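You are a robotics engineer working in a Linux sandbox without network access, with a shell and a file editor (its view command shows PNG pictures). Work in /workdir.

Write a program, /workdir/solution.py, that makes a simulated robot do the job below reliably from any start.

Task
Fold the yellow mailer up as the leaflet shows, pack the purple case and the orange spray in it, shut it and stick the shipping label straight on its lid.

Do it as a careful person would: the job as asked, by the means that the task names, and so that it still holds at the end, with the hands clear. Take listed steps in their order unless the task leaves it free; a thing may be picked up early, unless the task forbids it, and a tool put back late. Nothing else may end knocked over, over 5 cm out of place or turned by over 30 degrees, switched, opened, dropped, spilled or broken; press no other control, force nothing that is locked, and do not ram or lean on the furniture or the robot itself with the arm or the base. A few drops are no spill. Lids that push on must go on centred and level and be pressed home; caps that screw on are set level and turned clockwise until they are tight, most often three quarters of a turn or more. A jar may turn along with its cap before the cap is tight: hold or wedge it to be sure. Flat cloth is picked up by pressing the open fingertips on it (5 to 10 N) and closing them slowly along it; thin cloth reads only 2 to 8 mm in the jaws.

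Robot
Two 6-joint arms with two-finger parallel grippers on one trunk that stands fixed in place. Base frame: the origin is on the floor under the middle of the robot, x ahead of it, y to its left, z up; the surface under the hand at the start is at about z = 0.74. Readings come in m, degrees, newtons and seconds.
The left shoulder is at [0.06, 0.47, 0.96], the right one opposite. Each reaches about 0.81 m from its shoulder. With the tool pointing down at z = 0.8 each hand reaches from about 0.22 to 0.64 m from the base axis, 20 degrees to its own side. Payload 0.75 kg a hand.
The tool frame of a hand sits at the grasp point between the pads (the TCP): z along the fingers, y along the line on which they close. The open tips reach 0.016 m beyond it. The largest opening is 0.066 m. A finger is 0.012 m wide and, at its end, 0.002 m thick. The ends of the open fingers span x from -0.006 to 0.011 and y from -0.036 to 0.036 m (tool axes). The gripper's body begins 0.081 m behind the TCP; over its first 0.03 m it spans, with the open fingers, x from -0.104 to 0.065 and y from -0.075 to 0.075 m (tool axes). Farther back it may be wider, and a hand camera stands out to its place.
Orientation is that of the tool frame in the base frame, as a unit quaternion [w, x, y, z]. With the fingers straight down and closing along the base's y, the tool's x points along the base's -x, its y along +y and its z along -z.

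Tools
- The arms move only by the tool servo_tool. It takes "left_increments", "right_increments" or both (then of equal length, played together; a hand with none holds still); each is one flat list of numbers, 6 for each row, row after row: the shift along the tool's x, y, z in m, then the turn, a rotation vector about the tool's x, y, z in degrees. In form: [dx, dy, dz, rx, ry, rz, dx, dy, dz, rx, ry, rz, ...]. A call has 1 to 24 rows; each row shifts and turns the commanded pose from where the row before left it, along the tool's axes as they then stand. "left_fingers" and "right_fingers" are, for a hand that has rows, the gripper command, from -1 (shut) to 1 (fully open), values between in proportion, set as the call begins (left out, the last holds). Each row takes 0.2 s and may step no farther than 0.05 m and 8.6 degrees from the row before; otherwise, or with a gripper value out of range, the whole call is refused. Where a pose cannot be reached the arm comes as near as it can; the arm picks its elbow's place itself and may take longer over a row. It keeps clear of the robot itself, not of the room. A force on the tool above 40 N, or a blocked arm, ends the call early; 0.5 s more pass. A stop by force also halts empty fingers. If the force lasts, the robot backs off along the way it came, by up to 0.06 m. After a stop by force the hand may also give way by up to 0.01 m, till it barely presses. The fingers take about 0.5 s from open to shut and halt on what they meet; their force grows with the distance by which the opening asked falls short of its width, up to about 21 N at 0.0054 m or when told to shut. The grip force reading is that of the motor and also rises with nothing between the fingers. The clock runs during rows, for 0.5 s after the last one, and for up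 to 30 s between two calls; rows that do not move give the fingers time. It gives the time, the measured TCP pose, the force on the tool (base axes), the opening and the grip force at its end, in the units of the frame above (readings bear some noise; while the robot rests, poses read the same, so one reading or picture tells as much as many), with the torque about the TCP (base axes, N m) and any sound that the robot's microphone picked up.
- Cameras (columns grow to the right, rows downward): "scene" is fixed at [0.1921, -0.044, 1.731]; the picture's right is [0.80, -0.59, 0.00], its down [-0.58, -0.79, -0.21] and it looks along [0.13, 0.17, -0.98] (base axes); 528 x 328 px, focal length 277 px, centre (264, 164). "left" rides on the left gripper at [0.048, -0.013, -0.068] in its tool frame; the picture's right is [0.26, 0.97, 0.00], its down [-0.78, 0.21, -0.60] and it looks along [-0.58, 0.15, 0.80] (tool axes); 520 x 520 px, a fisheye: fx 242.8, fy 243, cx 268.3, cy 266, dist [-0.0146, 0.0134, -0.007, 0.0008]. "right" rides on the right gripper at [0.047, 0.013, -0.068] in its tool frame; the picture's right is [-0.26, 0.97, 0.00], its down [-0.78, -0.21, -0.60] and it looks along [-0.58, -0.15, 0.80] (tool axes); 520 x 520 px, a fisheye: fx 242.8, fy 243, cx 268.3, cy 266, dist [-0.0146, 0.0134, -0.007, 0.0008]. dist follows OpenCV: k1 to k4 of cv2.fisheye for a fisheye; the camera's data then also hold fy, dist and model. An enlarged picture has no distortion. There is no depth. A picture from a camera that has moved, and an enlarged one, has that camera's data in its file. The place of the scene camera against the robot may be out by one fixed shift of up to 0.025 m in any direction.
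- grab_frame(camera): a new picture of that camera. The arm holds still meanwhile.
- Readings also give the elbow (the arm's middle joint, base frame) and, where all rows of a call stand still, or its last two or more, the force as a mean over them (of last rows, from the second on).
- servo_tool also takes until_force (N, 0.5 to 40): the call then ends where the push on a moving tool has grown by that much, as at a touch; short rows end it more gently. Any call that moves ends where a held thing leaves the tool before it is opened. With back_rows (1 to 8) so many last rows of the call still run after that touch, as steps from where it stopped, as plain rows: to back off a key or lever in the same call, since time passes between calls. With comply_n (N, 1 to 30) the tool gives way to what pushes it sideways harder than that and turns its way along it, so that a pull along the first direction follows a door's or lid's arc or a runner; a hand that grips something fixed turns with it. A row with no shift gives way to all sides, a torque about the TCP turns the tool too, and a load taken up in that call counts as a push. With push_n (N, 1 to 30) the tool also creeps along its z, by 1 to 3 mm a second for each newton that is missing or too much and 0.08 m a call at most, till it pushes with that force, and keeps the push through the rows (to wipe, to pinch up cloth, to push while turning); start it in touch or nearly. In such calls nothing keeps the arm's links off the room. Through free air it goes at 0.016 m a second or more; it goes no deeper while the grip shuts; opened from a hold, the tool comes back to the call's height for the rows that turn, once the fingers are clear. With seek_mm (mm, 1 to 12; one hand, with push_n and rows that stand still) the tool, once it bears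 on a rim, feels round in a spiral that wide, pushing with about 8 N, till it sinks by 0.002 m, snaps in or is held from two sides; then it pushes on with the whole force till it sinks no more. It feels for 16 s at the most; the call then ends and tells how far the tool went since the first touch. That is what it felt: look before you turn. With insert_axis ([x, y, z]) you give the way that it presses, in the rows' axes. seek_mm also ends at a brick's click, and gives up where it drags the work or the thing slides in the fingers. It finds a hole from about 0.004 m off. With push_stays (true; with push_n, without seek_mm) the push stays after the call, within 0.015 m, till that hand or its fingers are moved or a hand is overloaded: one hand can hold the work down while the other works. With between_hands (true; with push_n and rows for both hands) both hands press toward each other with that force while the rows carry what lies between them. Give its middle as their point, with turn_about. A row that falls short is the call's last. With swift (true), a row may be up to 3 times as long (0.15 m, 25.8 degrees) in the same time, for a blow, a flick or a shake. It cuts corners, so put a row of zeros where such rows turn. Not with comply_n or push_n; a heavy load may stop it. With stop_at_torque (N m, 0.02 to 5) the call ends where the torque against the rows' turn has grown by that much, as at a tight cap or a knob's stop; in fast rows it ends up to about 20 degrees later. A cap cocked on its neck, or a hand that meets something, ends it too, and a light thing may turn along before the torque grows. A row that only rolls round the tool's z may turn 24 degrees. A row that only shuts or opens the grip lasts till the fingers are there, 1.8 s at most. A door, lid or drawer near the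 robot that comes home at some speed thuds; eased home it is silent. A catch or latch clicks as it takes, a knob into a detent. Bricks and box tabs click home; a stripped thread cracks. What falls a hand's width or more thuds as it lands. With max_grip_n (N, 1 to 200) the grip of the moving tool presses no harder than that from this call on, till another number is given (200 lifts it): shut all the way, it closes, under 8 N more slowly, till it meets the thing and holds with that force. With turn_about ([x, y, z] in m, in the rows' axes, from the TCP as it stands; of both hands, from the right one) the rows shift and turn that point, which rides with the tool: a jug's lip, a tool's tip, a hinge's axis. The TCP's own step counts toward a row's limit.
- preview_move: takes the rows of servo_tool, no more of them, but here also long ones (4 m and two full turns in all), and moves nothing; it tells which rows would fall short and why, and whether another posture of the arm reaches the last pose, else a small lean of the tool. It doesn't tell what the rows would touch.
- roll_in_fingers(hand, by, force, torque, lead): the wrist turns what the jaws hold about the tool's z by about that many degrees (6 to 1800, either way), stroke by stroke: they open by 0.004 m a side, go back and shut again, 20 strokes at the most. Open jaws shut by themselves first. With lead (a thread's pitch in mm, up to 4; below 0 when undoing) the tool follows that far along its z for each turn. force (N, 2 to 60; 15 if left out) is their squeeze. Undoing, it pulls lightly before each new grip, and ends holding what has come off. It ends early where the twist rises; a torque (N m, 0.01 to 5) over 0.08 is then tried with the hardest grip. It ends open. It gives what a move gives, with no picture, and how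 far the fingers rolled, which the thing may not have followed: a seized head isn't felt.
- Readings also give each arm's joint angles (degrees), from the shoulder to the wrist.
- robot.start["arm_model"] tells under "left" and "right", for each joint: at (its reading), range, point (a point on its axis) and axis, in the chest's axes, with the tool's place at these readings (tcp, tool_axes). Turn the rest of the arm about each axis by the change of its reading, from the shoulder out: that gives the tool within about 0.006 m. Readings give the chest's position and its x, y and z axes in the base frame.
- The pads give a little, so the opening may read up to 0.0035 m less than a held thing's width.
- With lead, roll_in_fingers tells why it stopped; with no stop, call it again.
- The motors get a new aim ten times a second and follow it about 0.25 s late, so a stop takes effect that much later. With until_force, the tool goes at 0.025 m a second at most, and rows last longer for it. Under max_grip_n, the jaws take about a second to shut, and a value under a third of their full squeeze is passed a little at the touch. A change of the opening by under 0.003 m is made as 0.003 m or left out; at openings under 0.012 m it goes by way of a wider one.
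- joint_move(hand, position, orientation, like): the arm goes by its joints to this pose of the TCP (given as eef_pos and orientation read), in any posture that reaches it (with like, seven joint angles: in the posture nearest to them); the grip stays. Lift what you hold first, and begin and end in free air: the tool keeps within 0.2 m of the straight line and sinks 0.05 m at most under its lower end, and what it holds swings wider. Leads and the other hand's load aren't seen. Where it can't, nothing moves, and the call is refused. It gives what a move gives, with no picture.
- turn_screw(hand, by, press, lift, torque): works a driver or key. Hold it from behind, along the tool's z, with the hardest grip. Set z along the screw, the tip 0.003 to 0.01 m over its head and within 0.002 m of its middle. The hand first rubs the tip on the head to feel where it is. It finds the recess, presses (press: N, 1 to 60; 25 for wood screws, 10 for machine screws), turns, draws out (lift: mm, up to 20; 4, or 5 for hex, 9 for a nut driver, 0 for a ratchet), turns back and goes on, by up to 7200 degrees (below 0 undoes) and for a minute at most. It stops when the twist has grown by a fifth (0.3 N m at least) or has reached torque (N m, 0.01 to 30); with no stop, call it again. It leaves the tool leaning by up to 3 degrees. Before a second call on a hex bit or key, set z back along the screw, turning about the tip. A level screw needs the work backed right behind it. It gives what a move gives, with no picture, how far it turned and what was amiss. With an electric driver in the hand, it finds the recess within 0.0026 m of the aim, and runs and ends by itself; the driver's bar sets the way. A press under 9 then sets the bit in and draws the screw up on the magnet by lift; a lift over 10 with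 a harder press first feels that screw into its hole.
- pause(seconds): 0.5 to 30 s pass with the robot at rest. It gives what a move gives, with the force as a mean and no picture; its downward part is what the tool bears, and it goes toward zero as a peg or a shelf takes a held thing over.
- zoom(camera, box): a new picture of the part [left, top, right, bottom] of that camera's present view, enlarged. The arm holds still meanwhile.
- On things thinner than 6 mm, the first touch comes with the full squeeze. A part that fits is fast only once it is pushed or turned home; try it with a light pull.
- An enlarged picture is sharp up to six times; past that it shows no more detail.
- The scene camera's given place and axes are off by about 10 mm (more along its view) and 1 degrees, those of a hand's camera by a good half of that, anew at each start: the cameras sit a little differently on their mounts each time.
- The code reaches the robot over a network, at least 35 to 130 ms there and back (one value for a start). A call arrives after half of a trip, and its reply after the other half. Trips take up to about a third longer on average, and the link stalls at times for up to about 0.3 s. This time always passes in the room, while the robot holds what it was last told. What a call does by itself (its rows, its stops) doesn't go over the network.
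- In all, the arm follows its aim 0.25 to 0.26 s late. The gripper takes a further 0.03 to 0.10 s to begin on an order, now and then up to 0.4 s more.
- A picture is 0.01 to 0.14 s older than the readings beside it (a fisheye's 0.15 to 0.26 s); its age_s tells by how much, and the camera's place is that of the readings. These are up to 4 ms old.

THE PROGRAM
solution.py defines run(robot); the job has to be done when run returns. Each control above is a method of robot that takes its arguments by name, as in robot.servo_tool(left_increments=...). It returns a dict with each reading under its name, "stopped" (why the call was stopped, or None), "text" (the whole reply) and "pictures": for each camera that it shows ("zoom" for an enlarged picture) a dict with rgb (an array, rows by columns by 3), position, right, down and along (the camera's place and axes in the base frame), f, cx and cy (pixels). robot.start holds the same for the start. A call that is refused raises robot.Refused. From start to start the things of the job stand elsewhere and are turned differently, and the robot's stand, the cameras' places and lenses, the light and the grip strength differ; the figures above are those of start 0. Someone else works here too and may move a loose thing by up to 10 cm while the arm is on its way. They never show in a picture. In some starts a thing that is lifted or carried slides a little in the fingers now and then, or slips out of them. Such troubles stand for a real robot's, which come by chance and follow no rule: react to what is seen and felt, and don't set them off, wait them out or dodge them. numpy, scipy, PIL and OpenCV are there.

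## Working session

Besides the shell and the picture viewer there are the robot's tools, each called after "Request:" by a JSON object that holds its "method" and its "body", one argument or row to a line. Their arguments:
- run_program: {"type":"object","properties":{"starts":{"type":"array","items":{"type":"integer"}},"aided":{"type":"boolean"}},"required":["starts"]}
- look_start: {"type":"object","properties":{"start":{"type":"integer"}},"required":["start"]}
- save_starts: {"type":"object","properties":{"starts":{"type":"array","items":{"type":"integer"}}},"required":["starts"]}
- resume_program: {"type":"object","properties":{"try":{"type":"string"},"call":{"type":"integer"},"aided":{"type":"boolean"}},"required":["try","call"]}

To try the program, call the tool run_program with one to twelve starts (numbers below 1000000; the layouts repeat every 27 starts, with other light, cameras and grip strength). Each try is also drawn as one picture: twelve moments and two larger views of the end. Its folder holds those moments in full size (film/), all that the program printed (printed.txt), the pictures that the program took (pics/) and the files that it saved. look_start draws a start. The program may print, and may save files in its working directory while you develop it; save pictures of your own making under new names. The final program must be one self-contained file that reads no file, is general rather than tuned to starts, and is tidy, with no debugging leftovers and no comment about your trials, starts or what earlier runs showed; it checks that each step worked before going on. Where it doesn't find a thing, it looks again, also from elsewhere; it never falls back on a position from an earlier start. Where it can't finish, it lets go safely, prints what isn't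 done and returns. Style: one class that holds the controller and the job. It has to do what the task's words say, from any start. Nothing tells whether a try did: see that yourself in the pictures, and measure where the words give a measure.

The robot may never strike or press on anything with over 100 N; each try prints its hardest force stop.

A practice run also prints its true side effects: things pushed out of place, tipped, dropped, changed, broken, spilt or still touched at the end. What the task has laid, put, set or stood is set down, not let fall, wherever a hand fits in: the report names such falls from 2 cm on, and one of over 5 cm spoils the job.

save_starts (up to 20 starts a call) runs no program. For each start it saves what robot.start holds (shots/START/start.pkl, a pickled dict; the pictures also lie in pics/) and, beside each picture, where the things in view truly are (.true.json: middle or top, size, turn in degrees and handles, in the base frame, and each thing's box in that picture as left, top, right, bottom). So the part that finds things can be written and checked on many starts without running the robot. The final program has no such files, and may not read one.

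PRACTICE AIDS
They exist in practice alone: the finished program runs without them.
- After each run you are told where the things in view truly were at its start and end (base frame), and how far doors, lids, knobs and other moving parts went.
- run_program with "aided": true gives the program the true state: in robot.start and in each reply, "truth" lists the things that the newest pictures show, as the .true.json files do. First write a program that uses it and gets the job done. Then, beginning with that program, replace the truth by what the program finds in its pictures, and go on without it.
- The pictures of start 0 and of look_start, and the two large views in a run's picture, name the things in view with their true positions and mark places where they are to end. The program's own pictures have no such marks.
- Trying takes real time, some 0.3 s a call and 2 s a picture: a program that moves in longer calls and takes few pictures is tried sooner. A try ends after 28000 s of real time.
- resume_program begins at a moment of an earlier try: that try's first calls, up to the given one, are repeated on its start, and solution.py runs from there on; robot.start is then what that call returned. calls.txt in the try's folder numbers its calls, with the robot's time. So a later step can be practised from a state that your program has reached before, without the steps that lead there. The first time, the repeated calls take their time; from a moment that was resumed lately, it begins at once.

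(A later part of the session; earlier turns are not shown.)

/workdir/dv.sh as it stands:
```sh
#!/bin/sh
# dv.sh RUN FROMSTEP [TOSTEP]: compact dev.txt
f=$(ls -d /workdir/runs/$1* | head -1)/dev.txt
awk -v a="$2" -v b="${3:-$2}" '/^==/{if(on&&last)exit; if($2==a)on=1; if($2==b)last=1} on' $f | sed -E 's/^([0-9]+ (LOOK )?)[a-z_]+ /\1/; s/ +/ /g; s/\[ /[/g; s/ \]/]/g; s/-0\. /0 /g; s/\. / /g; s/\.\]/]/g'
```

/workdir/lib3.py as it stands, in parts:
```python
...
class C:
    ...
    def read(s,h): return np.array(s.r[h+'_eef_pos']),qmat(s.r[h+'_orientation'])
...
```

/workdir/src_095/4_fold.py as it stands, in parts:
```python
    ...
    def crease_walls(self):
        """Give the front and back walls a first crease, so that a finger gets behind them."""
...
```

Request:
{"method": "run_program", "body": {
  "starts": [14142,48,35,40],
  "aided": true
}}

```text
start 14142: the program ran to its end; ended at 416 s after 192 calls; force stops 0; side effects: none; picture: runs/097_start14142/film.png
truly, at the start (base frame, m): yellow mailer middle [0.25, 0.176, 0.749], turned -90.0 degrees; purple case middle [0.341, 0.502, 0.759], turned -169.0 degrees; yellow mailer inside top [0.254, 0.176, 0.751], turned -90.0 degrees; orange spray middle [0.489, 0.448, 0.765], turned -96.0 degrees; shipping label middle [0.36, -0.136, 0.823], turned -90.0 degrees; yellow mailer right outer wall middle [0.25, 0.056, 0.749], turned to 0.0 degrees (shut 90.0, open 0.0); yellow mailer right wall top middle [0.25, 0.021, 0.749], turned to -0.0 degrees (shut 90.0, open 0.0); yellow mailer right back ear middle [0.339, 0.065, 0.749], turned to 0.0 degrees (shut 90.0, open 0.0); yellow mailer right inner wall middle [0.25, -0.013, 0.749], turned to -0.0 degrees (shut 90.0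, open 0.0); yellow mailer right front ear middle [0.161, 0.065, 0.749], turned to -0.0 degrees (shut 90.0, open 0.0); yellow mailer back wall middle [0.341, 0.176, 0.749], turned to -0.0 degrees (shut 90.0, open 0.0); yellow mailer right lid wing middle [0.43, 0.076, 0.749], turned to 0.0 degrees (shut 90.0, open 0.0); packing board middle [0.342, 0.176, 0.744], turned -90.0 degrees; yellow mailer left inner wall middle [0.25, 0.365, 0.749], turned to -0.0 degrees (shut 90.0, open 0.0); label feeder middle [0.403, -0.136, 0.785], turned -90.0 degrees; yellow mailer front wall middle [0.16, 0.176, 0.749], turned to 0.0 degrees (shut 90.0, open 0.0)
truly, at the end (base frame, m): yellow mailer middle [0.303, 0.18, 0.749], turned -101.0 degrees; purple case middle [0.341, 0.502, 0.759], turned -169.0 degrees; yellow mailer inside top [0.307, 0.18, 0.751], turned -101.0 degrees; orange spray middle [0.489, 0.449, 0.765], turned -96.0 degrees; shipping label middle [0.36, -0.136, 0.823], turned -90.0 degrees; yellow mailer right inner wall middle [0.266, -0.005, 0.751], turned to 1.0 degrees (shut 90.0, open 0.0); yellow mailer left inner wall middle [0.34, 0.366, 0.75], turned to -0.1 degrees (shut 90.0, open 0.0); yellow mailer right wall top middle [0.272, 0.029, 0.75], turned to 0.9 degrees (shut 90.0, open 0.0); yellow mailer left wall top middle [0.333, 0.332, 0.75], turned to -0.1 degrees (shut 90.0, open 0.0); yellow mailer right outer wall middle [0.279, 0.063, 0.75], turned to 0.3 degrees (shut 90.0, open 0.0); yellow mailer left outer wall middle [0.326, 0.298, 0.75], turned to 0.1 degrees (shut 90.0, open 0.0); yellow mailer right front ear middle [0.199, 0.088, 0.767], turned to 0.8 degrees (shut 90.0, open 0.0); yellow mailer right back ear middle [0.364, 0.055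, 0.766], turned to -0.6 degrees (shut 90.0, open 0.0); yellow mailer left back ear middle [0.407, 0.273, 0.766], turned to 0.0 degrees (shut 90.0, open 0.0); yellow mailer left front ear middle [0.243, 0.306, 0.767], turned to 0.0 degrees (shut 90.0, open 0.0); yellow mailer right lid wing middle [0.44, 0.051, 0.816], turned to 0.0 degrees (shut 90.0, open 0.0)
truly, parts that move: yellow mailer right outer wall turns from 90 (shut) to 0 (open) degrees: 0 at the start, 0 to 7.3 on the way, 0.3 at the end; yellow mailer right wall top turns from 90 (shut) to 0 (open) degrees: -0 at the start, -0 to 2.5 on the way, 0.9 at the end; yellow mailer right back ear turns from 90 (shut) to 0 (open) degrees: 0 at the start, -1.1 to 3.7 on the way, -0.6 at the end; yellow mailer right inner wall turns from 90 (shut) to 0 (open) degrees: -0 at the start, -0 to 2.2 on the way, 1 at the end; yellow mailer right front ear turns from 90 (shut) to 0 (open) degrees: -0 at the start, -0 to 6.4 on the way, 0.8 at the end; yellow mailer back wall turns from 90 (shut) to 0 (open) degrees: -0 at the start, -0 to 82.1 on the way, 33.2 at the end; yellow mailer right lid wing turns from 90 (shut) to 0 (open) degrees: 0 at the start, -0.1 to 0 on the way, 0 at the end; yellow mailer left inner wall turns from 90 (shut) to 0 (open) degrees: -0 at the start, -0.1 to -0 on the way, -0.1 at the end
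Trouble in 'crease walls': the tuck flap is not in the fingers.
Trouble in 'crease walls': the mailer does not look as it should.
Trouble in 'square up': the right arm cannot take that posture.
Trouble in 'square up': the right arm cannot take that posture.
Trouble in 'square up': the right arm cannot take that posture.
Not done: square up, raise front, raise back, lean lid, fold left ears, crease left side, close left side, fold right ears, close right side, set tray, pack case, pack spray, fold tuck, fold left wing, fold right wing, shut lid, stick label

start 48: the program ran to its end; ended at 405 s after 181 calls; force stops 0; side effects: none; picture: runs/097_start48/film.png
truly, at the start (base frame, m): yellow mailer middle [0.25, 0.176, 0.749], turned -90.0 degrees; purple case middle [0.341, 0.502, 0.759], turned -169.0 degrees; yellow mailer inside top [0.254, 0.176, 0.751], turned -90.0 degrees; orange spray middle [0.489, 0.448, 0.765], turned -96.0 degrees; shipping label middle [0.36, -0.136, 0.823], turned -90.0 degrees; yellow mailer right wall top middle [0.25, 0.021, 0.749], turned to -0.0 degrees (shut 90.0, open 0.0); yellow mailer right outer wall middle [0.25, 0.056, 0.749], turned to 0.0 degrees (shut 90.0, open 0.0); yellow mailer right inner wall middle [0.25, -0.013, 0.749], turned to -0.0 degrees (shut 90.0, open 0.0); yellow mailer right back ear middle [0.339, 0.065, 0.749], turned to 0.0 degrees (shut 90.0, open 0.0); yellow mailer right front ear middle [0.161, 0.065, 0.749], turned to -0.0 degrees (shut 90.0, open 0.0); yellow mailer right lid wing middle [0.43, 0.076, 0.749], turned to 0.0 degrees (shut 90.0, open 0.0); yellow mailer back wall middle [0.341, 0.176, 0.749], turned to -0.0 degrees (shut 90.0, open 0.0);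 packing board middle [0.342, 0.176, 0.744], turned -90.0 degrees; label feeder middle [0.403, -0.136, 0.785], turned -90.0 degrees; yellow mailer front wall middle [0.16, 0.176, 0.749], turned to 0.0 degrees (shut 90.0, open 0.0); yellow mailer left inner wall middle [0.25, 0.365, 0.749], turned to -0.0 degrees (shut 90.0, open 0.0)
truly, at the end (base frame, m): yellow mailer middle [0.317, 0.218, 0.775], turned -82.0 degrees; purple case middle [0.342, 0.505, 0.759], turned -169.0 degrees; yellow mailer inside top [0.321, 0.219, 0.774], turned -82.0 degrees; orange spray middle [0.489, 0.449, 0.765], turned -96.0 degrees; shipping label middle [0.36, -0.136, 0.823], turned -90.0 degrees; yellow mailer right front ear middle [0.264, 0.099, 0.825], turned to 0.8 degrees (shut 90.0, open 0.0); yellow mailer right inner wall middle [0.344, 0.031, 0.776], turned to 1.0 degrees (shut 90.0, open 0.0); yellow mailer right wall top middle [0.338, 0.065, 0.775], turned to 0.9 degrees (shut 90.0, open 0.0); yellow mailer left inner wall middle [0.29, 0.405, 0.775], turned to -0.1 degrees (shut 90.0, open 0.0); yellow mailer left wall top middle [0.295, 0.372, 0.775], turned to -0.1 degrees (shut 90.0, open 0.0); yellow mailer right outer wall middle [0.333, 0.099, 0.775], turned to 0.5 degrees (shut 90.0, open 0.0); yellow mailer left outer wall middle [0.3, 0.337, 0.775], turned to -0.0 degrees (shut 90.0, open 0.0); yellow mailer left front ear middle [0.233, 0.319, 0.825], turned to 0.0 degrees (shut 90.0, open 0.0); yellow mailer left back ear middle [0.384, 0.34, 0.751], turned to 0.0 degrees (shut 90.0, open 0.0); label feeder middle [0.403, -0.136, 0.785], turned -90.0 degrees; yellow mailer left lid wing middle [0.476, 0.342, 0.751], turned to -0.1 degrees (shut 90.0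, open 0.0)
truly, parts that move: yellow mailer right wall top turns from 90 (shut) to 0 (open) degrees: -0 at the start, -0 to 2.7 on the way, 0.9 at the end; yellow mailer right outer wall turns from 90 (shut) to 0 (open) degrees: 0 at the start, 0 to 7.4 on the way, 0.5 at the end; yellow mailer right inner wall turns from 90 (shut) to 0 (open) degrees: -0 at the start, -0 to 2.3 on the way, 1 at the end; yellow mailer right back ear turns from 90 (shut) to 0 (open) degrees: 0 at the start, -1.2 to 4 on the way, -0.1 at the end; yellow mailer right front ear turns from 90 (shut) to 0 (open) degrees: -0 at the start, -0 to 7 on the way, 0.8 at the end; yellow mailer right lid wing turns from 90 (shut) to 0 (open) degrees: 0 at the start, -0.1 to 0 on the way, 0 at the end; yellow mailer back wall turns from 90 (shut) to 0 (open) degrees: -0 at the start, -0 to 74.2 on the way, 26 at the end; yellow mailer front wall turns from 90 (shut) to 0 (open) degrees: 0 at the start, 0 to 66.7 on the way, 34 at the end
Trouble in 'crease walls': the tuck flap is not in the fingers.
Trouble in 'crease walls': the mailer does not look as it should.
Trouble in 'crease walls': the mailer does not look as it should.
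Not done: crease walls, square up, raise front, raise back, lean lid, fold left ears, crease left side, close left side, fold right ears, close right side, set tray, pack case, pack spray, fold tuck, fold left wing, fold right wing, shut lid, stick label

start 35: the program ran to its end; ended at 1017 s after 528 calls; force stops 0; side effects: none; picture: runs/097_start35/film.png
truly, at the start (base frame, m): yellow mailer middle [0.3, 0.176, 0.749], turned -90.0 degrees; purple case middle [0.331, 0.505, 0.759], turned 106.0 degrees; yellow mailer inside top [0.304, 0.176, 0.751], turned -90.0 degrees; orange spray middle [0.537, 0.471, 0.765], turned 31.0 degrees; shipping label middle [0.41, -0.136, 0.823], turned -90.0 degrees; yellow mailer right inner wall middle [0.3, -0.013, 0.749], turned to -0.0 degrees (shut 90.0, open 0.0); yellow mailer right wall top middle [0.3, 0.021, 0.749], turned to -0.0 degrees (shut 90.0, open 0.0); yellow mailer right outer wall middle [0.3, 0.056, 0.749], turned to 0.0 degrees (shut 90.0, open 0.0); yellow mailer right front ear middle [0.211, 0.065, 0.749], turned to -0.0 degrees (shut 90.0, open 0.0); yellow mailer right back ear middle [0.389, 0.065, 0.749], turned to 0.0 degrees (shut 90.0, open 0.0); yellow mailer left inner wall middle [0.3, 0.365, 0.749], turned to -0.0 degrees (shut 90.0, open 0.0); yellow mailer left wall top middle [0.3, 0.331, 0.749], turned to -0.0 degrees (shut 90.0, open 0.0); yellow mailer left outer wall middle [0.3, 0.296, 0.749], turned to 0.0 degrees (shut 90.0, open 0.0); label feeder middle [0.453, -0.136, 0.785], turned -90.0 degrees; yellow mailer front wall middle [0.21, 0.176, 0.749], turned to 0.0 degrees (shut 90.0, open 0.0); yellow mailer left back ear middle [0.389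, 0.287, 0.749], turned to 0.0 degrees (shut 90.0, open 0.0)
truly, at the end (base frame, m): yellow mailer inside top [0.395, 0.092, 0.751], turned -85.0 degrees; shipping label middle [0.394, 0.07, 0.812], turned -85.0 degrees; yellow mailer right wall top middle [0.398, 0.007, 0.813], turned to 81.4 degrees (shut 90.0, open 0.0); yellow mailer left wall top middle [0.384, 0.177, 0.813], turned to 88.6 degrees (shut 90.0, open 0.0); yellow mailer right outer wall middle [0.398, 0.004, 0.781], turned to 89.6 degrees (shut 90.0, open 0.0); yellow mailer right lid wing middle [0.398, 0.017, 0.787], turned to 92.9 degrees (shut 90.0, open 0.0); yellow mailer right inner wall middle [0.398, 0.011, 0.783], turned to 97.9 degrees (shut 90.0, open 0.0); yellow mailer left outer wall middle [0.383, 0.18, 0.781], turned to 89.6 degrees (shut 90.0, open 0.0); yellow mailer left lid wing middle [0.385, 0.168, 0.787], turned to 92.5 degrees (shut 90.0, open 0.0); yellow mailer left inner wall middle [0.384, 0.173, 0.782], turned to 90.7 degrees (shut 90.0, open 0.0); label feeder middle [0.454, -0.136, 0.785], turned -90.0 degrees; yellow mailer lid middle [0.391, 0.092, 0.81], turned to 91.5 degrees (shut 90.0, open 0.0); yellow mailer front wall middle [0.332, 0.087, 0.781], turned to 89.4 degrees (shut 90.0, open 0.0); yellow mailer tuck flap middle [0.335, 0.087, 0.78], turned to 88.1 degrees (shut 90.0, open 0.0); packing board middle [0.393, 0.176, 0.744], turned -90.0 degrees; yellow mailer back wall middle [0.449, 0.097, 0.781], turned to 90.8 degrees (shut 90.0, open 0.0)
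truly, parts that move: yellow mailer right inner wall turns from 90 (shut) to 0 (open) degrees: -0 at the start, -0.1 to 108.7 on the way, 97.9 at the end; yellow mailer right wall top turns from 90 (shut) to 0 (open) degrees: -0 at the start, -0 to 99.8 on the way, 81.4 at the end; yellow mailer right outer wall turns from 90 (shut) to 0 (open) degrees: 0 at the start, -0.1 to 90.5 on the way, 89.6 at the end; yellow mailer right front ear turns from 90 (shut) to 0 (open) degrees: -0 at the start, -68.2 to 141.4 on the way, 89.5 at the end; yellow mailer right back ear turns from 90 (shut) to 0 (open) degrees: 0 at the start, -24.5 to 141.9 on the way, 89.5 at the end; yellow mailer left inner wall turns from 90 (shut) to 0 (open) degrees: -0 at the start, -0 to 110.1 on the way, 90.7 at the end; yellow mailer left wall top turns from 90 (shut) to 0 (open) degrees: -0 at the start, -0 to 99.7 on the way, 88.6 at the end; yellow mailer left outer wall turns from 90 (shut) to 0 (open) degrees: 0 at the start, -0.1 to 90.4 on the way, 89.6 at the end
The mailer is folded, packed, shut and labelled.

start 40: the program ran to its end; ended at 1005 s after 539 calls; force stops 0; side effects: none; picture: runs/097_start40/film.png
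truly, at the start (base frame, m): yellow mailer middle [0.25, 0.076, 0.749], turned -90.0 degrees; purple case middle [0.445, 0.456, 0.759], turned -8.0 degrees; yellow mailer inside top [0.254, 0.076, 0.751], turned -90.0 degrees; orange spray middle [0.489, 0.348, 0.765], turned -96.0 degrees; shipping label middle [0.36, -0.236, 0.823], turned -90.0 degrees; yellow mailer right back ear middle [0.339, -0.035, 0.749], turned to 0.0 degrees (shut 90.0, open 0.0); yellow mailer back wall middle [0.341, 0.076, 0.749], turned to -0.0 degrees (shut 90.0, open 0.0); yellow mailer right lid wing middle [0.43, -0.024, 0.749], turned to 0.0 degrees (shut 90.0, open 0.0); packing board middle [0.342, 0.076, 0.744], turned -90.0 degrees; yellow mailer lid middle [0.429, 0.076, 0.749], turned to 0.0 degrees (shut 90.0, open 0.0); yellow mailer right outer wall middle [0.25, -0.044, 0.749], turned to -0.0 degrees (shut 90.0, open 0.0); yellow mailer right wall top middle [0.25, -0.079, 0.749], turned to 0.0 degrees (shut 90.0, open 0.0); yellow mailer right inner wall middle [0.25, -0.113, 0.749], turned to 0.0 degrees (shut 90.0, open 0.0); yellow mailer tuck flap middle [0.515, 0.076, 0.749], turned to 0.0 degrees (shut 90.0, open 0.0); yellow mailer left back ear middle [0.339, 0.187, 0.749], turned to 0.0 degrees (shut 90.0, open 0.0); yellow mailer left lid wing middle [0.43, 0.176, 0.749], turned to 0.0 degrees (shut 90.0, open 0.0)
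truly, at the end (base frame, m): yellow mailer inside top [0.395, 0.093, 0.751], turned -87.0 degrees; shipping label middle [0.393, 0.07, 0.812], turned -87.0 degrees; yellow mailer right wall top middle [0.395, 0.007, 0.813], turned to 80.5 degrees (shut 90.0, open 0.0); yellow mailer left wall top middle [0.387, 0.178, 0.813], turned to 88.5 degrees (shut 90.0, open 0.0); yellow mailer right outer wall middle [0.395, 0.004, 0.781], turned to 89.6 degrees (shut 90.0, open 0.0); yellow mailer right lid wing middle [0.396, 0.016, 0.787], turned to 90.8 degrees (shut 90.0, open 0.0); yellow mailer right inner wall middle [0.395, 0.011, 0.783], turned to 98.8 degrees (shut 90.0, open 0.0); yellow mailer left outer wall middle [0.387, 0.181, 0.781], turned to 89.6 degrees (shut 90.0, open 0.0); yellow mailer left lid wing middle [0.388, 0.168, 0.787], turned to 92.7 degrees (shut 90.0, open 0.0); yellow mailer left inner wall middle [0.387, 0.174, 0.782], turned to 90.8 degrees (shut 90.0, open 0.0); yellow mailer lid middle [0.392, 0.093, 0.81], turned to 91.5 degrees (shut 90.0, open 0.0); yellow mailer front wall middle [0.332, 0.09, 0.781], turned to 89.6 degrees (shut 90.0, open 0.0); yellow mailer tuck flap middle [0.335, 0.09, 0.78], turned to 88.1 degrees (shut 90.0, open 0.0); label feeder middle [0.404, -0.236, 0.785], turned -90.0 degrees; packing board middle [0.343, 0.076, 0.744], turned -90.0 degrees; yellow mailer back wall middle [0.45, 0.095, 0.781], turned to 90.8 degrees (shut 90.0, open 0.0)
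truly, parts that move: yellow mailer right back ear turns from 90 (shut) to 0 (open) degrees: 0 at the start, -25.7 to 144.6 on the way, 89.5 at the end; yellow mailer back wall turns from 90 (shut) to 0 (open) degrees: -0 at the start, -0 to 147 on the way, 90.8 at the end; yellow mailer right lid wing turns from 90 (shut) to 0 (open) degrees: 0 at the start, -1.5 to 162.1 on the way, 90.8 at the end; yellow mailer lid turns from 90 (shut) to 0 (open) degrees: 0 at the start, -54.5 to 91.5 on the way, 91.5 at the end; yellow mailer right outer wall turns from 90 (shut) to 0 (open) degrees: -0 at the start, -0.1 to 90.5 on the way, 89.6 at the end; yellow mailer right wall top turns from 90 (shut) to 0 (open) degrees: 0 at the start, 0 to 99.7 on the way, 80.5 at the end; yellow mailer right inner wall turns from 90 (shut) to 0 (open) degrees: 0 at the start, 0 to 107.8 on the way, 98.8 at the end; yellow mailer tuck flap turns from 90 (shut) to 0 (open) degrees: 0 at the start, -3.6 to 108.5 on the way, 88.1 at the end
The mailer is folded, packed, shut and labelled.
```

```bash
cd /workdir && sh dv.sh 097_start14142 crease_walls square_up | cut -c1-200; echo; echo ------; sh dv.sh 097_start40 crease_walls | cut -c1-200
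```

```text
== crease_walls from call 63
64 l[143 114 64] e[0 0 1]f F[-8 4 3] op0.0 M[0.4 0.2 -0]
65 r[142 -115 66] e[1 0 0]f F[-8 -10 4] op0.0 M[0.4 0.2 -0]
66 l[140 114 9] e[-2 -1 -2]f F[4 -1 5] op0.0 r[141 -117 13] e[1 -2 -1]f F[-7 -8 6] op0.0 M[0.4 0.2 -0]
67 l[143 114 1] e[0 0 3] F[0 2 17] op0.0 r[141 -116 2] e[1 0 1] F[-6 -6 6] op0.0 M[0.4 0.2 -0]
68 l[161 112 2] e[1 -2 3] F[-15 3 9] op0.0 r[156 -114 5] e[-2 2 4] F[-11 -11 6] op0.0 M[4.6 7.2 -2.9]
69 l[154 118 42] e[1 1 0] F[10 -5 -6] op0.0 r[151 -118 45] e[0 0 -1] F[13 13 -7] op0.0 M[5.6 7.2 -3.9]
72 LOOK 0.90 0.3s [298.7 186.5 -3.5] err [-0.7 0.7 0.4]
73 r[101 -118 111] e[0 1 0] F[0 -1 -7] op0.0 M[0.7 -0.7 -0.4]
74 r[-5 -68 110] e[-2 1 0]f F[-9 -23 -2] op0.0 M[0.7 -0.7 -0.4]
75 r[13 -54 21] e[1 0 0]f F[2 4 4] op0.0 M[0.7 -0.7 -0.4]
76 r[14 -53 2] e[2 0 8] F[9 18 -3] op0.0 M[0.7 1.3 -0.4]
77 l[299 85 73] e[1 0 -1]f F[-12 2 3] op66.0 M[0.7 1.3 -0.4]
78 l[298 75 31] e[0 0 -1]f F[-12 4 5] op66.0 M[0.7 1.3 -0.4]
79 l[297 45 19] e[0 2 0] F[-12 4 6] op66.0 M[-1.3 -1.7 -2.4]
80 l[243 42 116] e[0 1 -1] F[4 -2 4] op66.0 M[-1.3 -2.7 -2.4]
81 l[240 47 117] e[0 1 0] F[-12 0 4] op66.0 M[-1.3 -2.7 -2.4]
82 l[244 49 107] e[0 -1 0] F[-12 0 6] op43.9 M[-1.3 -2.7 -2.4]
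83 l[247 52 97] e[-1 0 -1] F[-12 0 7] op22.1 M[-1.3 -2.7 -2.4]
84 l[251 54 89] e[-1 0 1] F[-12 0 5] op0.0 M[-1.3 -2.7 -2.4]
85 l[252 55 87] e[0 0 0] F[-13 0 6] op0.0 M[-1.3 -2.7 -2.4]
TROUBLE 85 the tuck flap is not in the fingers
END crease_walls 85 t151 [298 181 -6]
86 l[252 55 87] e[0 0 0] F[-11 0 5] op0.0 M[-1.3 -2.7 -2.4]
87 l[248 51 97] e[-1 -1 0] F[13 0 -8] op0.0 M[-1.3 -2.7 -2.4]
88 l[248 50 98] e[0 -2 1] F[12 0 -7] op22.1 M[-1.3 -2.7 -2.4]
89 l[245 49 107] e[0 0 0] F[13 1 -9] op22.1 M[-1.3 -2.7 -2.4]
90 l[245 49 108] e[0 0 1] F[13 0 -8] op43.9 M[-1.3 -2.7 -2.4]
91 l[240 47 117] e[0 0 0] F[14 0 -8] op43.9 M[-1.3 -2.7 -2.4]
92 l[240 46 117] e[-1 0 0] F[9 -1 -9] op66.0 M[-1.3 -2.7 -2.4]
94 l[296 86 74] e[-1 1 -1] F[14 -3 -8] op66.0 M[-1.3 -2.7 -2.4]
95 l[296 86 74] e[-2 1 -1] F[14 -3 -7] op66.0 M[-1.3 -2.7 -2.4]
96 l[269 121 165] e[-1 1 1]f F[-2 -1 -8] op66.0 M[-1.3 -2.7 -2.4]
97 r[15 -53 7] e[1 1 3] F[2 4 -2] op0.0 M[-1.3 -2.7 -2.4]
98 r[-3 -68 111] e[1 0 1] F[10 21 -2] op0.0 M[-1.3 -2.7 -2.4]
99 r[-3 -69 111] e[0 0 0] F[6 12 -3] op24.0 M[-1.3 -2.7 -2.4]
100 r[0 -87 214] e[0 -1 -4]f F[2 6 3] op24.0 M[-1.3 -2.7 -2.4]
101 l[-1 198 192] e[-1 2 0]f F[9 -1 -1] op66.0 M[-1.3 -2.7 -2.4]
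102 r[-1 -195 193] e[-1 2 2]f F[7 13 0] op24.0 M[-1.3 -2.7 -2.4]
105 LOOK 0.95 16.4s [296.9 183.8 -6.2] err [-0.5 -0.1 -0.3] F=1 B=1 lid=-1 tuck=2 Lfe=1/0 Lbe=0/0 Lw=0 Lo=2/0 Lt=-1/0 Li=-3/-0 Rfe=0/0 Rbe=-0/0 Rw=0 Ro=2/0 Rt=-1/0 Ri=-3/-0
== crease_walls from call 105
106 r[101 -121 111] e[0 -2 -1] F[-8 -12 2] op24.0 M[0.5 0.1 0.3]
107 r[-3 -68 110] e[0 0 -1]f F[-4 -8 1] op0.0 M[0.5 0.1 0.3]
108 r[12 -55 19] e[0 -2 -2]f F[-6 -11 3] op0.0 M[0.5 0.1 0.3]
109 r[13 -52 1] e[1 1 8] F[-4 -13 10] op0.0 M[1.5 2.1 0.3]
110 l[299 84 74] e[0 -1 -1]f F[-14 4 3] op66.0 M[1.5 3.1 0.3]
111 l[301 75 34] e[1 1 2]f F[-10 3 6] op66.0 M[1.5 3.1 0.3]
112 l[302 50 19] e[3 6 -1] F[-12 5 6] op66.0 M[3.5 4.1 -1.7]
113 l[244 44 115] e[1 3 -2] F[3 0 4] op66.0 M[4.5 4.1 -2.7] B=18 lid=13
114 l[239 45 114] e[-1 -1 -3] F[-13 0 4] op66.0 M[4.5 4.1 -2.7]
115 l[243 48 106] e[-2 -1 -1] F[-12 0 4] op44.2 M[4.5 4.1 -2.7] lid=11
116 l[246 51 96] e[-2 -1 -2] F[-12 1 5] op22.5 M[4.5 5.1 -2.7]
117 l[251 53 87] e[-1 -2 -1] F[-13 0 5] op4.6 M[3.5 5.1 -1.7] tilt1 tuck=-4 lid=9
118 l[251 53 86] e[-1 -2 -1] F[-12 0 5] op4.6 M[3.5 5.1 -1.7] tilt1
119 r[13 -53 74] e[1 0 1]f F[0 1 -6] op0.0 M[-3.5 0.1 2.3] tilt11 tuck=5 Ro=7 lid=6 B=10 Rbe=4 Rt=2 Rfe=6
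120 l[258 53 89] e[-1 -1 2] F[-18 0 7] op2.1 M[0.4 0.1 1.3] tilt13 lid=4 Rfe=3 Ri=2 Rbe=1
121 r[-102 -54 22] e[-1 0 1]f F[1 4 4] op0.0 M[1.4 0.1 1.3] tilt13
122 r[-102 -52 4] e[0 1 10] F[-7 -22 14] op0.0 M[5.4 1.1 0.3] tilt8 Rfe=5 F=6 tuck=1 Ro=5
123 l[254 53 94] e[-2 1 -3] F[11 -1 -8] op22.5 M[6.4 1.1 -0.7] tilt7 Rfe=1 Ro=0
124 l[253 50 105] e[0 1 -3] F[18 0 -9] op44.7 M[6.4 1.1 -0.7] tilt7
125 l[249 49 116] e[0 2 -2] F[19 0 -9] op65.8 M[6.4 1.1 -0.7] tilt7
126 l[-35 52 325] e[0 0 0] F[11 -2 -2] op65.8 M[-29.6 7.1 -0.7] tilt67 F=66 lid=7 B=17
128 l[167 53 234] e[1 0 0] F[-14 3 1] op65.7 M[-4.6 6.1 0.3] tilt35 F=35 lid=2
129 r[-105 -67 110] e[-1 1 0] F[8 24 -1] op0.0 M[-4.6 5.1 0.3] tilt35
130 l[254 42 103] e[0 0 -1] F[-14 2 5] op65.7 M[-4.6 1.1 0.3] tilt9 B=8
131 r[-40 -54 20] e[1 0 0]f F[2 3 3] op0.0 M[-4.6 1.1 0.3] tilt9
132 r[-39 -52 1] e[2 1 8] F[10 23 -2] op0.0 M[-2.6 1.1 0.3] tilt1 lid=7
135 LOOK 0.84 0.9s [342.3 197.6 -6.1] err [-0.1 0.8 -0.3] F=34/34 B=18 lid=6/7
137 l[-35 53 204] e[2 1 2] F[11 -1 -7] op65.8 M[-7.9 6.2 4.3] tilt20 Ro=2 lid=10 Rbe=-1 B=82
138 l[206 51 150] e[0 -1 1] F[-16 1 4] op65.7 M[-1.9 5.2 3.3] lid=1 B=35
139 l[150 169 222] e[1 -1 0] F[15 2 -6] op65.7 r[-42 -58 73] e[-1 0 3] F[-1 -2 -6] op0.0 M[-7.9 15.2 14.3] tilt28 Ro=0 B=30
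142 LOOK FAIL 4.6s [342.3 197.6 -6.1] err [7.9 -15.2 -14.3] F=38/34 B=43/30 lid=0
145 LOOK FAIL 4.7s [342.3 197.6 -6.1] err [7.9 -15.2 -14.3] F=38/34 B=43/30 lid=0
TROUBLE 145 the mailer does not look as it should
END crease_walls 145 t277 [335 210 8] B=30 F=34
146 r[-42 -57 78] e[0 1 5] F[4 12 -3] op0.0 M[-7.9 15.2 14.3] tilt29
147 r[-100 -69 111] e[1 1 0] F[9 26 -1] op0.0 M[-13.9 17.2 14.3]
148 r[-102 -69 110] e[-2 1 0] F[9 26 -2] op24.0 M[-13.9 17.2 14.3]
149 r[-97 -89 217] e[0 -1 -1]f F[-7 -24 -7] op24.0 M[-13.9 17.2 14.3]
150 l[148 170 224] e[-2 1 3] F[6 1 -4] op65.7 M[-13.9 17.2 14.3]
154 l[256 48 106] e[1 0 -1] F[-16 1 6] op65.7 M[-39.9 20.2 6.3] B=33
155 l[256 48 106] e[1 0 -1] F[-10 0 4] op43.7 M[-39.9 20.2 6.3]
156 l[259 49 96] e[0 -1 -1] F[-18 1 5] op43.7 M[-39.9 20.2 6.3]
157 l[259 50 96] e[1 0 -1] F[-17 0 6] op21.7 M[-39.9 20.2 6.3]
158 l[263 52 88] e[1 -1 1] F[-18 -1 7] op21.7 M[-39.9 20.2 6.3]
159 l[263 52 88] e[1 -1 1] F[-18 0 8] op0.0 M[-39.9 20.2 6.3]
160 l[205 33 95] e[0 0 -2] F[14 0 -9] op0.0 M[-55.9 10.2 7.3] B=40
161 l[205 33 96] e[0 0 -1] F[13 0 -8] op22.1 M[-55.9 10.2 7.3]
162 l[202 30 106] e[1 -1 -1] F[14 0 -8] op22.1 M[-55.9 9.2 6.3] tilt2
163 l[201 30 106] e[0 -1 -1] F[13 0 -8] op43.9 M[-55.9 9.2 6.3] tilt3
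164 l[197 27 116] e[0 -1 -1] F[13 0 -9] op43.9 M[-54.9 8.2 6.3] tilt5
165 l[197 26 116] e[0 -2 -1] F[11 -2 -8] op65.8 M[-52.9 7.2 5.3] tilt7 B=42
167 l[256 65 71] e[0 -1 -3] F[13 -3 -7] op65.8 M[-39.9 -14.8 -4.7] B=33
168 l[255 65 72] e[0 0 -3] F[13 -4 -7] op65.8 M[-39.9 -14.8 -4.7]
169 l[229 101 162] e[1 0 -3]f F[-3 -1 -7] op65.8 M[-39.9 -14.8 -4.7]
170 l[1 197 191] e[0 0 0]f F[12 0 -1] op65.8 M[-39.9 -14.8 -4.7]
171 r[0 -195 192] e[0 2 1]f F[8 14 0] op24.0 M[-39.9 -14.8 -4.7]
174 LOOK 0.92 18.3s [301.8 183.1 -11.3] err [-0.6 0.3 -0.4] F=37 B=33 lid=1 tuck=-2 Lfe=0/0 Lbe=0/0 Lw=-1/-0 Lo=1/0 Lt=1/-0 Li=-3/-0 Rfe=1 Rbe=1/-1 Rw=-0/0 Ro=-0/0 Rt=4/1 Ri=-1/1
== crease_walls from call 174
END crease_walls 174 t351 [303 180 -11] B=33
== square_up from call 174
TROUBLE 174 the right arm cannot take that posture
END square_up 174 t351 [303 180 -11]
175 r[55 -173 196] e[1 -1 4] F[5 9 1] op48.0 M[0.6 -0.3 0.4]
176 l[17 218 192] e[-2 1 1] F[4 0 -1] op65.8 M[0.6 -0.3 0.4]
177 l[-1 196 191] e[-2 0 -1]f F[12 -1 0] op65.8 M[0.6 -0.3 0.4]
178 r[1 -197 193] e[1 0 1]f F[8 13 0] op48.0 M[0.6 -0.3 0.4]
181 LOOK 0.91 16.0s [301.6 183 -11.3] err [-0.7 0.2 -0.4] F=37 B=33 lid=1 tuck=-3 Lfe=0/0 Lbe=0/0 Lw=-2/-0 Lo=1/0 Lt=1/-0 Li=-3/-0 Rfe=1/1 Rbe=0/-1 Rw=-0 Ro=0/0 Rt=6/1 Ri=-5/1

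------
== crease_walls from call 63
64 l[141 113 63] e[-1 -1 1]f F[-7 7 3] op0.0 M[0.6 0.3 0]
65 r[141 -116 67] e[1 -1 1]f F[-6 -7 4] op0.0 M[0.6 0.3 0]
66 l[140 115 9] e[-3 0 -2]f F[0 -2 5] op0.0 r[142 -116 14] e[1 0 0]f F[-4 -4 6] op0.0 M[0.6 0.3 0]
67 l[141 115 0] e[-1 0 2] F[-2 1 12] op0.0 r[141 -116 3] e[1 0 1] F[-8 -10 10] op0.0 M[0.6 0.3 0]
68 l[160 112 2] e[1 -2 4] F[-13 6 9] op0.0 r[155 -111 6] e[-2 4 4] F[-14 -9 11] op0.0 M[1.4 3.3 -2.1]
69 l[154 117 41] e[1 1 -1] F[10 -5 -7] op0.0 r[152 -116 46] e[1 1 0] F[10 8 -8] op0.0 M[2.4 3.3 -1.1]
72 LOOK 0.90 0.3s [290.3 78.6 -1.6] err [-0.6 0.3 -0.5]
73 r[104 -119 112] e[3 0 1] F[6 7 -5] op0.0 M[0.6 -0.3 0.5]
74 r[-2 -69 108] e[1 0 -2]f F[-8 -14 0] op0.0 M[0.6 -0.3 0.5]
75 r[11 -52 21] e[-1 1 0]f F[1 4 4] op0.0 M[0.6 -0.3 0.5]
76 r[13 -52 2] e[1 2 8] F[-3 -4 12] op0.0 M[0.6 0.7 -0.5]
77 l[301 86 75] e[1 2 1]f F[-11 4 5] op65.5 M[0.6 1.7 -0.5]
78 l[301 74 32] e[1 -1 0]f F[-9 4 5] op65.5 M[0.6 1.7 -0.5]
79 l[304 50 20] e[4 6 0] F[-8 7 6] op65.9 M[2.6 2.7 -1.5]
80 l[245 45 115] e[2 4 -2] F[10 -3 -7] op65.9 M[3.6 2.7 -2.5] B=18 lid=12
81 l[241 47 116] e[0 0 -1] F[-9 3 5] op65.9 M[3.6 2.7 -2.5]
82 l[244 49 106] e[-1 0 -1] F[-9 3 5] op44.1 M[3.6 2.7 -2.5] lid=11
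83 l[249 51 96] e[0 -1 -1] F[-10 2 4] op22.2 M[4.6 2.7 -2.5]
84 l[253 54 86] e[0 -1 -1] F[-8 2 5] op4.7 M[3.6 2.7 -1.5] tuck=-4 lid=9
85 l[253 54 86] e[1 -1 -1] F[-10 2 6] op4.7 M[3.6 2.7 -1.5]
86 r[13 -55 73] e[1 -1 -1]f F[-2 -3 -7] op0.0 M[-0.4 -0.3 1.5] tilt7 tuck=2 Ro=6 lid=7 B=12 Rbe=3 Rfe=6
87 l[259 53 88] e[0 -1 1] F[-15 3 8] op2.0 M[-0.1 -2.9 1.5] tilt13 tuck=5 Rfe=2 lid=4 Rt=3 Ri=2
88 r[-102 -52 21] e[-1 1 0]f F[1 4 4] op0.0 M[0.9 -2.9 1.5] tilt13
89 r[-101 -52 3] e[0 1 9] F[-1 -8 15] op0.0 M[4.9 -1.9 -0.5] tilt8 F=7 tuck=0 Ro=3 Rt=1
90 l[255 51 93] e[-1 -1 -4] F[13 -2 -11] op21.8 M[4.9 -1.9 -0.5] tilt7 Ro=1
91 l[252 48 103] e[0 -1 -4] F[16 -3 -10] op44.1 M[4.9 -1.9 -0.5] tilt7
92 l[249 46 115] e[-1 -1 -3] F[15 -2 -9] op65.9 M[4.9 -1.9 -0.5] tilt7
93 l[-34 52 324] e[2 0 -1] F[10 -3 -4] op65.9 M[-30.1 0.1 -0.5] tilt67 F=66 lid=8 Rbe=1 B=17
95 l[166 52 234] e[-1 1 0] F[-12 2 3] op65.9 M[-5.1 1.1 0.5] tilt35 F=35 lid=2
96 r[-101 -68 112] e[2 1 2] F[5 14 -2] op0.0 M[-5.1 0.1 0.5] tilt35
97 l[254 42 102] e[0 0 -2] F[-11 5 4] op65.9 M[-2.1 -2.9 0.5] tilt9 B=8
98 r[-40 -56 19] e[1 -2 -1]f F[0 1 4] op0.0 M[-2.1 -2.9 0.5] tilt9
99 r[-39 -55 1] e[2 -1 7] F[-6 -15 15] op0.0 M[-0.1 -1.9 -0.5] lid=8
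102 LOOK 0.81 0.7s [345.1 89.7 -1.8] err [0.1 -0.6 0.3] F=37/35 B=17 lid=8/8
104 l[-35 52 203] e[2 0 0] F[9 -2 -9] op65.9 M[-0.1 2.6 0.7] B=102 lid=10
105 l[205 52 148] e[-1 0 0] F[-12 2 5] op65.9 M[-0.1 2.6 0.7] lid=1 B=43
106 l[150 170 220] e[1 0 -2] F[12 -1 -6] op65.9 r[-41 -62 69] e[0 -3 -1] F[0 0 -7] op0.0 M[-0.1 2.6 0.7]
109 LOOK 0.87 1.1s [344.9 91 -1.3] err [0 -1.3 -0.2] F=36/35 B=43/43 lid=1
END crease_walls 109 t193 [348 93 -1] B=43 F=35
```

View /workdir/runs/097_start48/film.png

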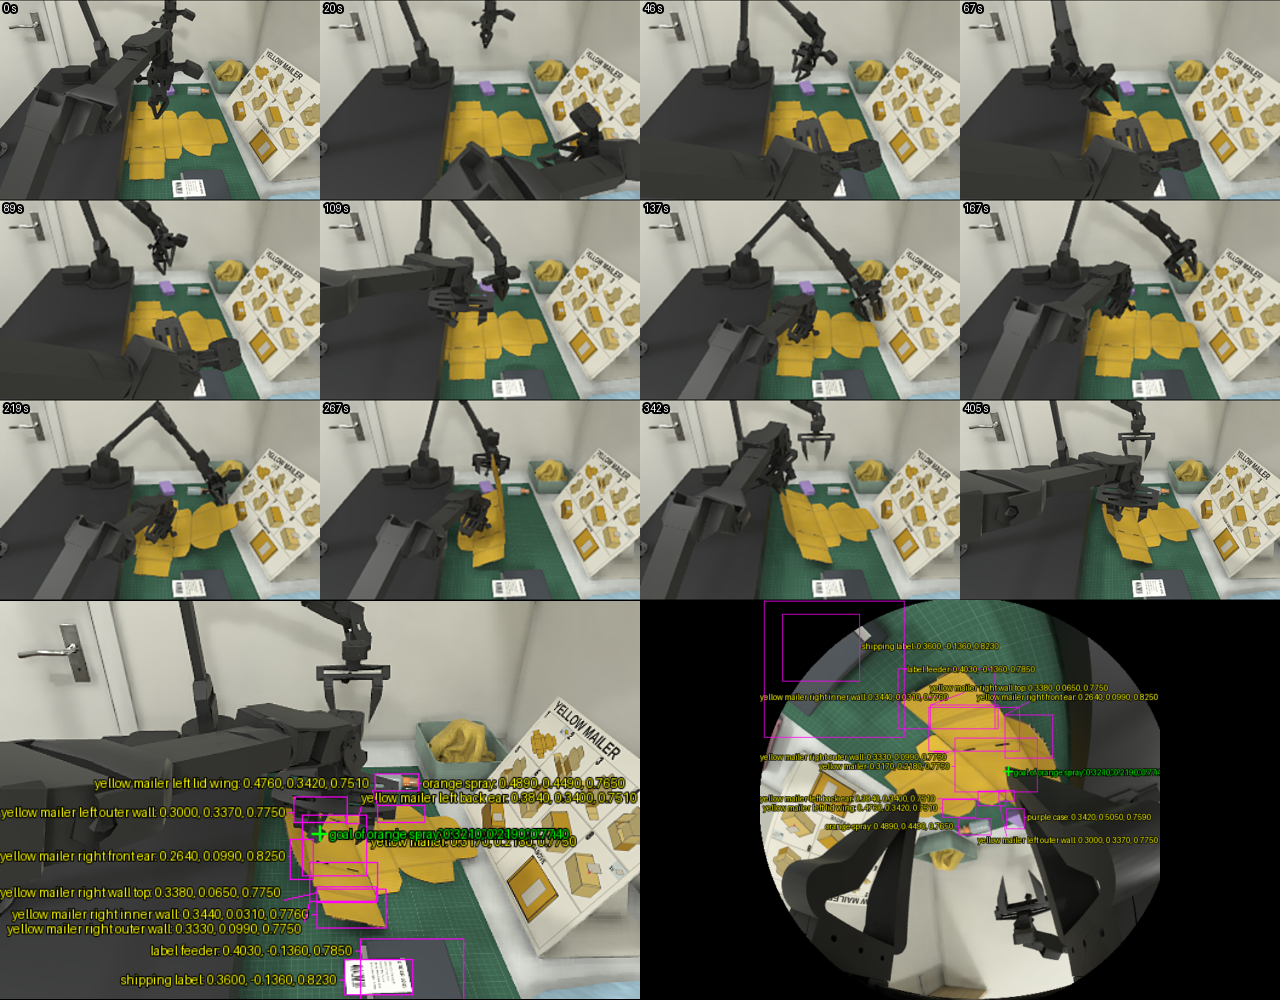

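```bash
cd /workdir && sh dv.sh 097_start48 crease_walls | cut -c1-170 | awk '$1<=81 || ($1>=104 && $1<=139)'; python3 - <<'E'
import glob,re,os
for d in sorted(glob.glob('runs/0[6-9]*')):
    n=int(d.split('start')[1])%27
    if n in(21,8,13,23,24) and os.path.exists(d+'/dev.txt'):
        t=open(d+'/dev.txt').read()
        if '== crease_walls' in t:
            print(d[5:],n,re.findall(r'END crease_walls.*',t),re.findall(r'TROUBLE.*',t)[:2])
E
```

```text
64 l[144 115 63] e[2 1 1]f F[-10 5 2] op0.0 M[0.2 0.3 -0]
65 r[141 -115 67] e[0 0 1]f F[-8 -10 4] op0.0 M[0.2 0.3 -0]
66 l[141 114 10] e[-1 0 0]f F[0 0 5] op0.0 r[141 -117 12] e[0 -2 -2]f F[-8 -10 5] op0.0 M[0.2 0.3 -0]
67 l[142 113 1] e[0 -1 3] F[-6 2 17] op0.0 r[142 -115 3] e[1 0 1] F[-8 -9 7] op0.0 M[0.2 0.3 -0]
68 l[160 113 2] e[1 -1 4] F[-16 3 10] op0.0 r[156 -111 6] e[-2 4 4] F[-12 -11 8] op0.0 M[3.9 10.3 -4]
69 l[155 118 43] e[1 2 1] F[11 -4 -7] op0.0 r[150 -117 44] e[-1 0 -2] F[12 13 -8] op0.0 M[3.9 10.3 -4]
72 LOOK 0.90 0.3s [294.9 187.2 -3.9] err [0.2 -0.1 0.1]
73 r[100 -118 110] e[-1 1 -2] F[0 -1 -8] op0.0 M[-0.2 0.1 -0.1]
74 r[-4 -68 111] e[-1 1 1]f F[-10 -22 -1] op0.0 M[-0.2 0.1 -0.1]
75 r[12 -55 21] e[0 -1 0]f F[-4 -6 4] op0.0 M[-0.2 0.1 -0.1]
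76 r[13 -50 2] e[1 4 9] F[10 23 -1] op0.0 M[0.8 2.1 -0.1]
77 l[298 85 74] e[-1 0 0]f F[-12 3 4] op66.0 M[0.8 2.1 -0.1]
78 l[298 75 34] e[0 1 1]f F[-12 2 6] op66.0 M[0.8 2.1 -0.1]
79 l[299 46 20] e[1 2 0] F[-12 4 7] op66.0 M[-1.2 0.1 -2.1]
80 l[244 42 117] e[1 0 0] F[3 -2 5] op66.0 M[-1.2 -1.9 -3.1]
81 l[241 46 118] e[1 0 0] F[-12 0 5] op66.0 M[-1.2 -1.9 -3.1]
105 LOOK 0.89 17.2s [292.9 185.8 -7] err [-0.8 0.5 -0] F=0 B=0 lid=-0 tuck=2 Lfe=1/0 Lbe=0/0 Lw=0 Lo=2/0 Lt=-1/-0 Li=-2/-0 Rfe=0/0 Rbe=0/0 Rw=0 Ro=1/0 Rt=-0/0 Ri=-3/-0
082_start21 21 ['END crease_walls 109 t199 [339. 206.  -2.] B=42 F=34'] []
082_start51 24 ['END crease_walls 109 t199 [344. 152.  -4.] B=43 F=34'] []
082_start77 23 ['END crease_walls 109 t200 [341. 101.  -2.] B=43 F=34'] []
097_start14142 21 ['END crease_walls 85 t151 [298. 181.  -6.]', 'END crease_walls 145 t277 [335. 210.   8.] B=30 F=34', 'END crease_walls 174 t351 [303. 180. -11.] B=33'] ['TROUBLE 85 the tuck flap is not in the fingers', 'TROUBLE 145 the mailer does not look as it should']
097_start35 8 ['END crease_walls 97 t187 [338. 184.  -4.] F=39 B=43'] []
097_start40 13 ['END crease_walls 109 t193 [348.  93.  -1.] B=43 F=35'] []
097_start48 21 ['END crease_walls 85 t146 [294. 184.  -7.]', 'END crease_walls 145 t274 [333. 220.  10.] B=27 F=34'] ['TROUBLE 85 the tuck flap is not in the fingers', 'TROUBLE 145 the mailer does not look as it should']
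```

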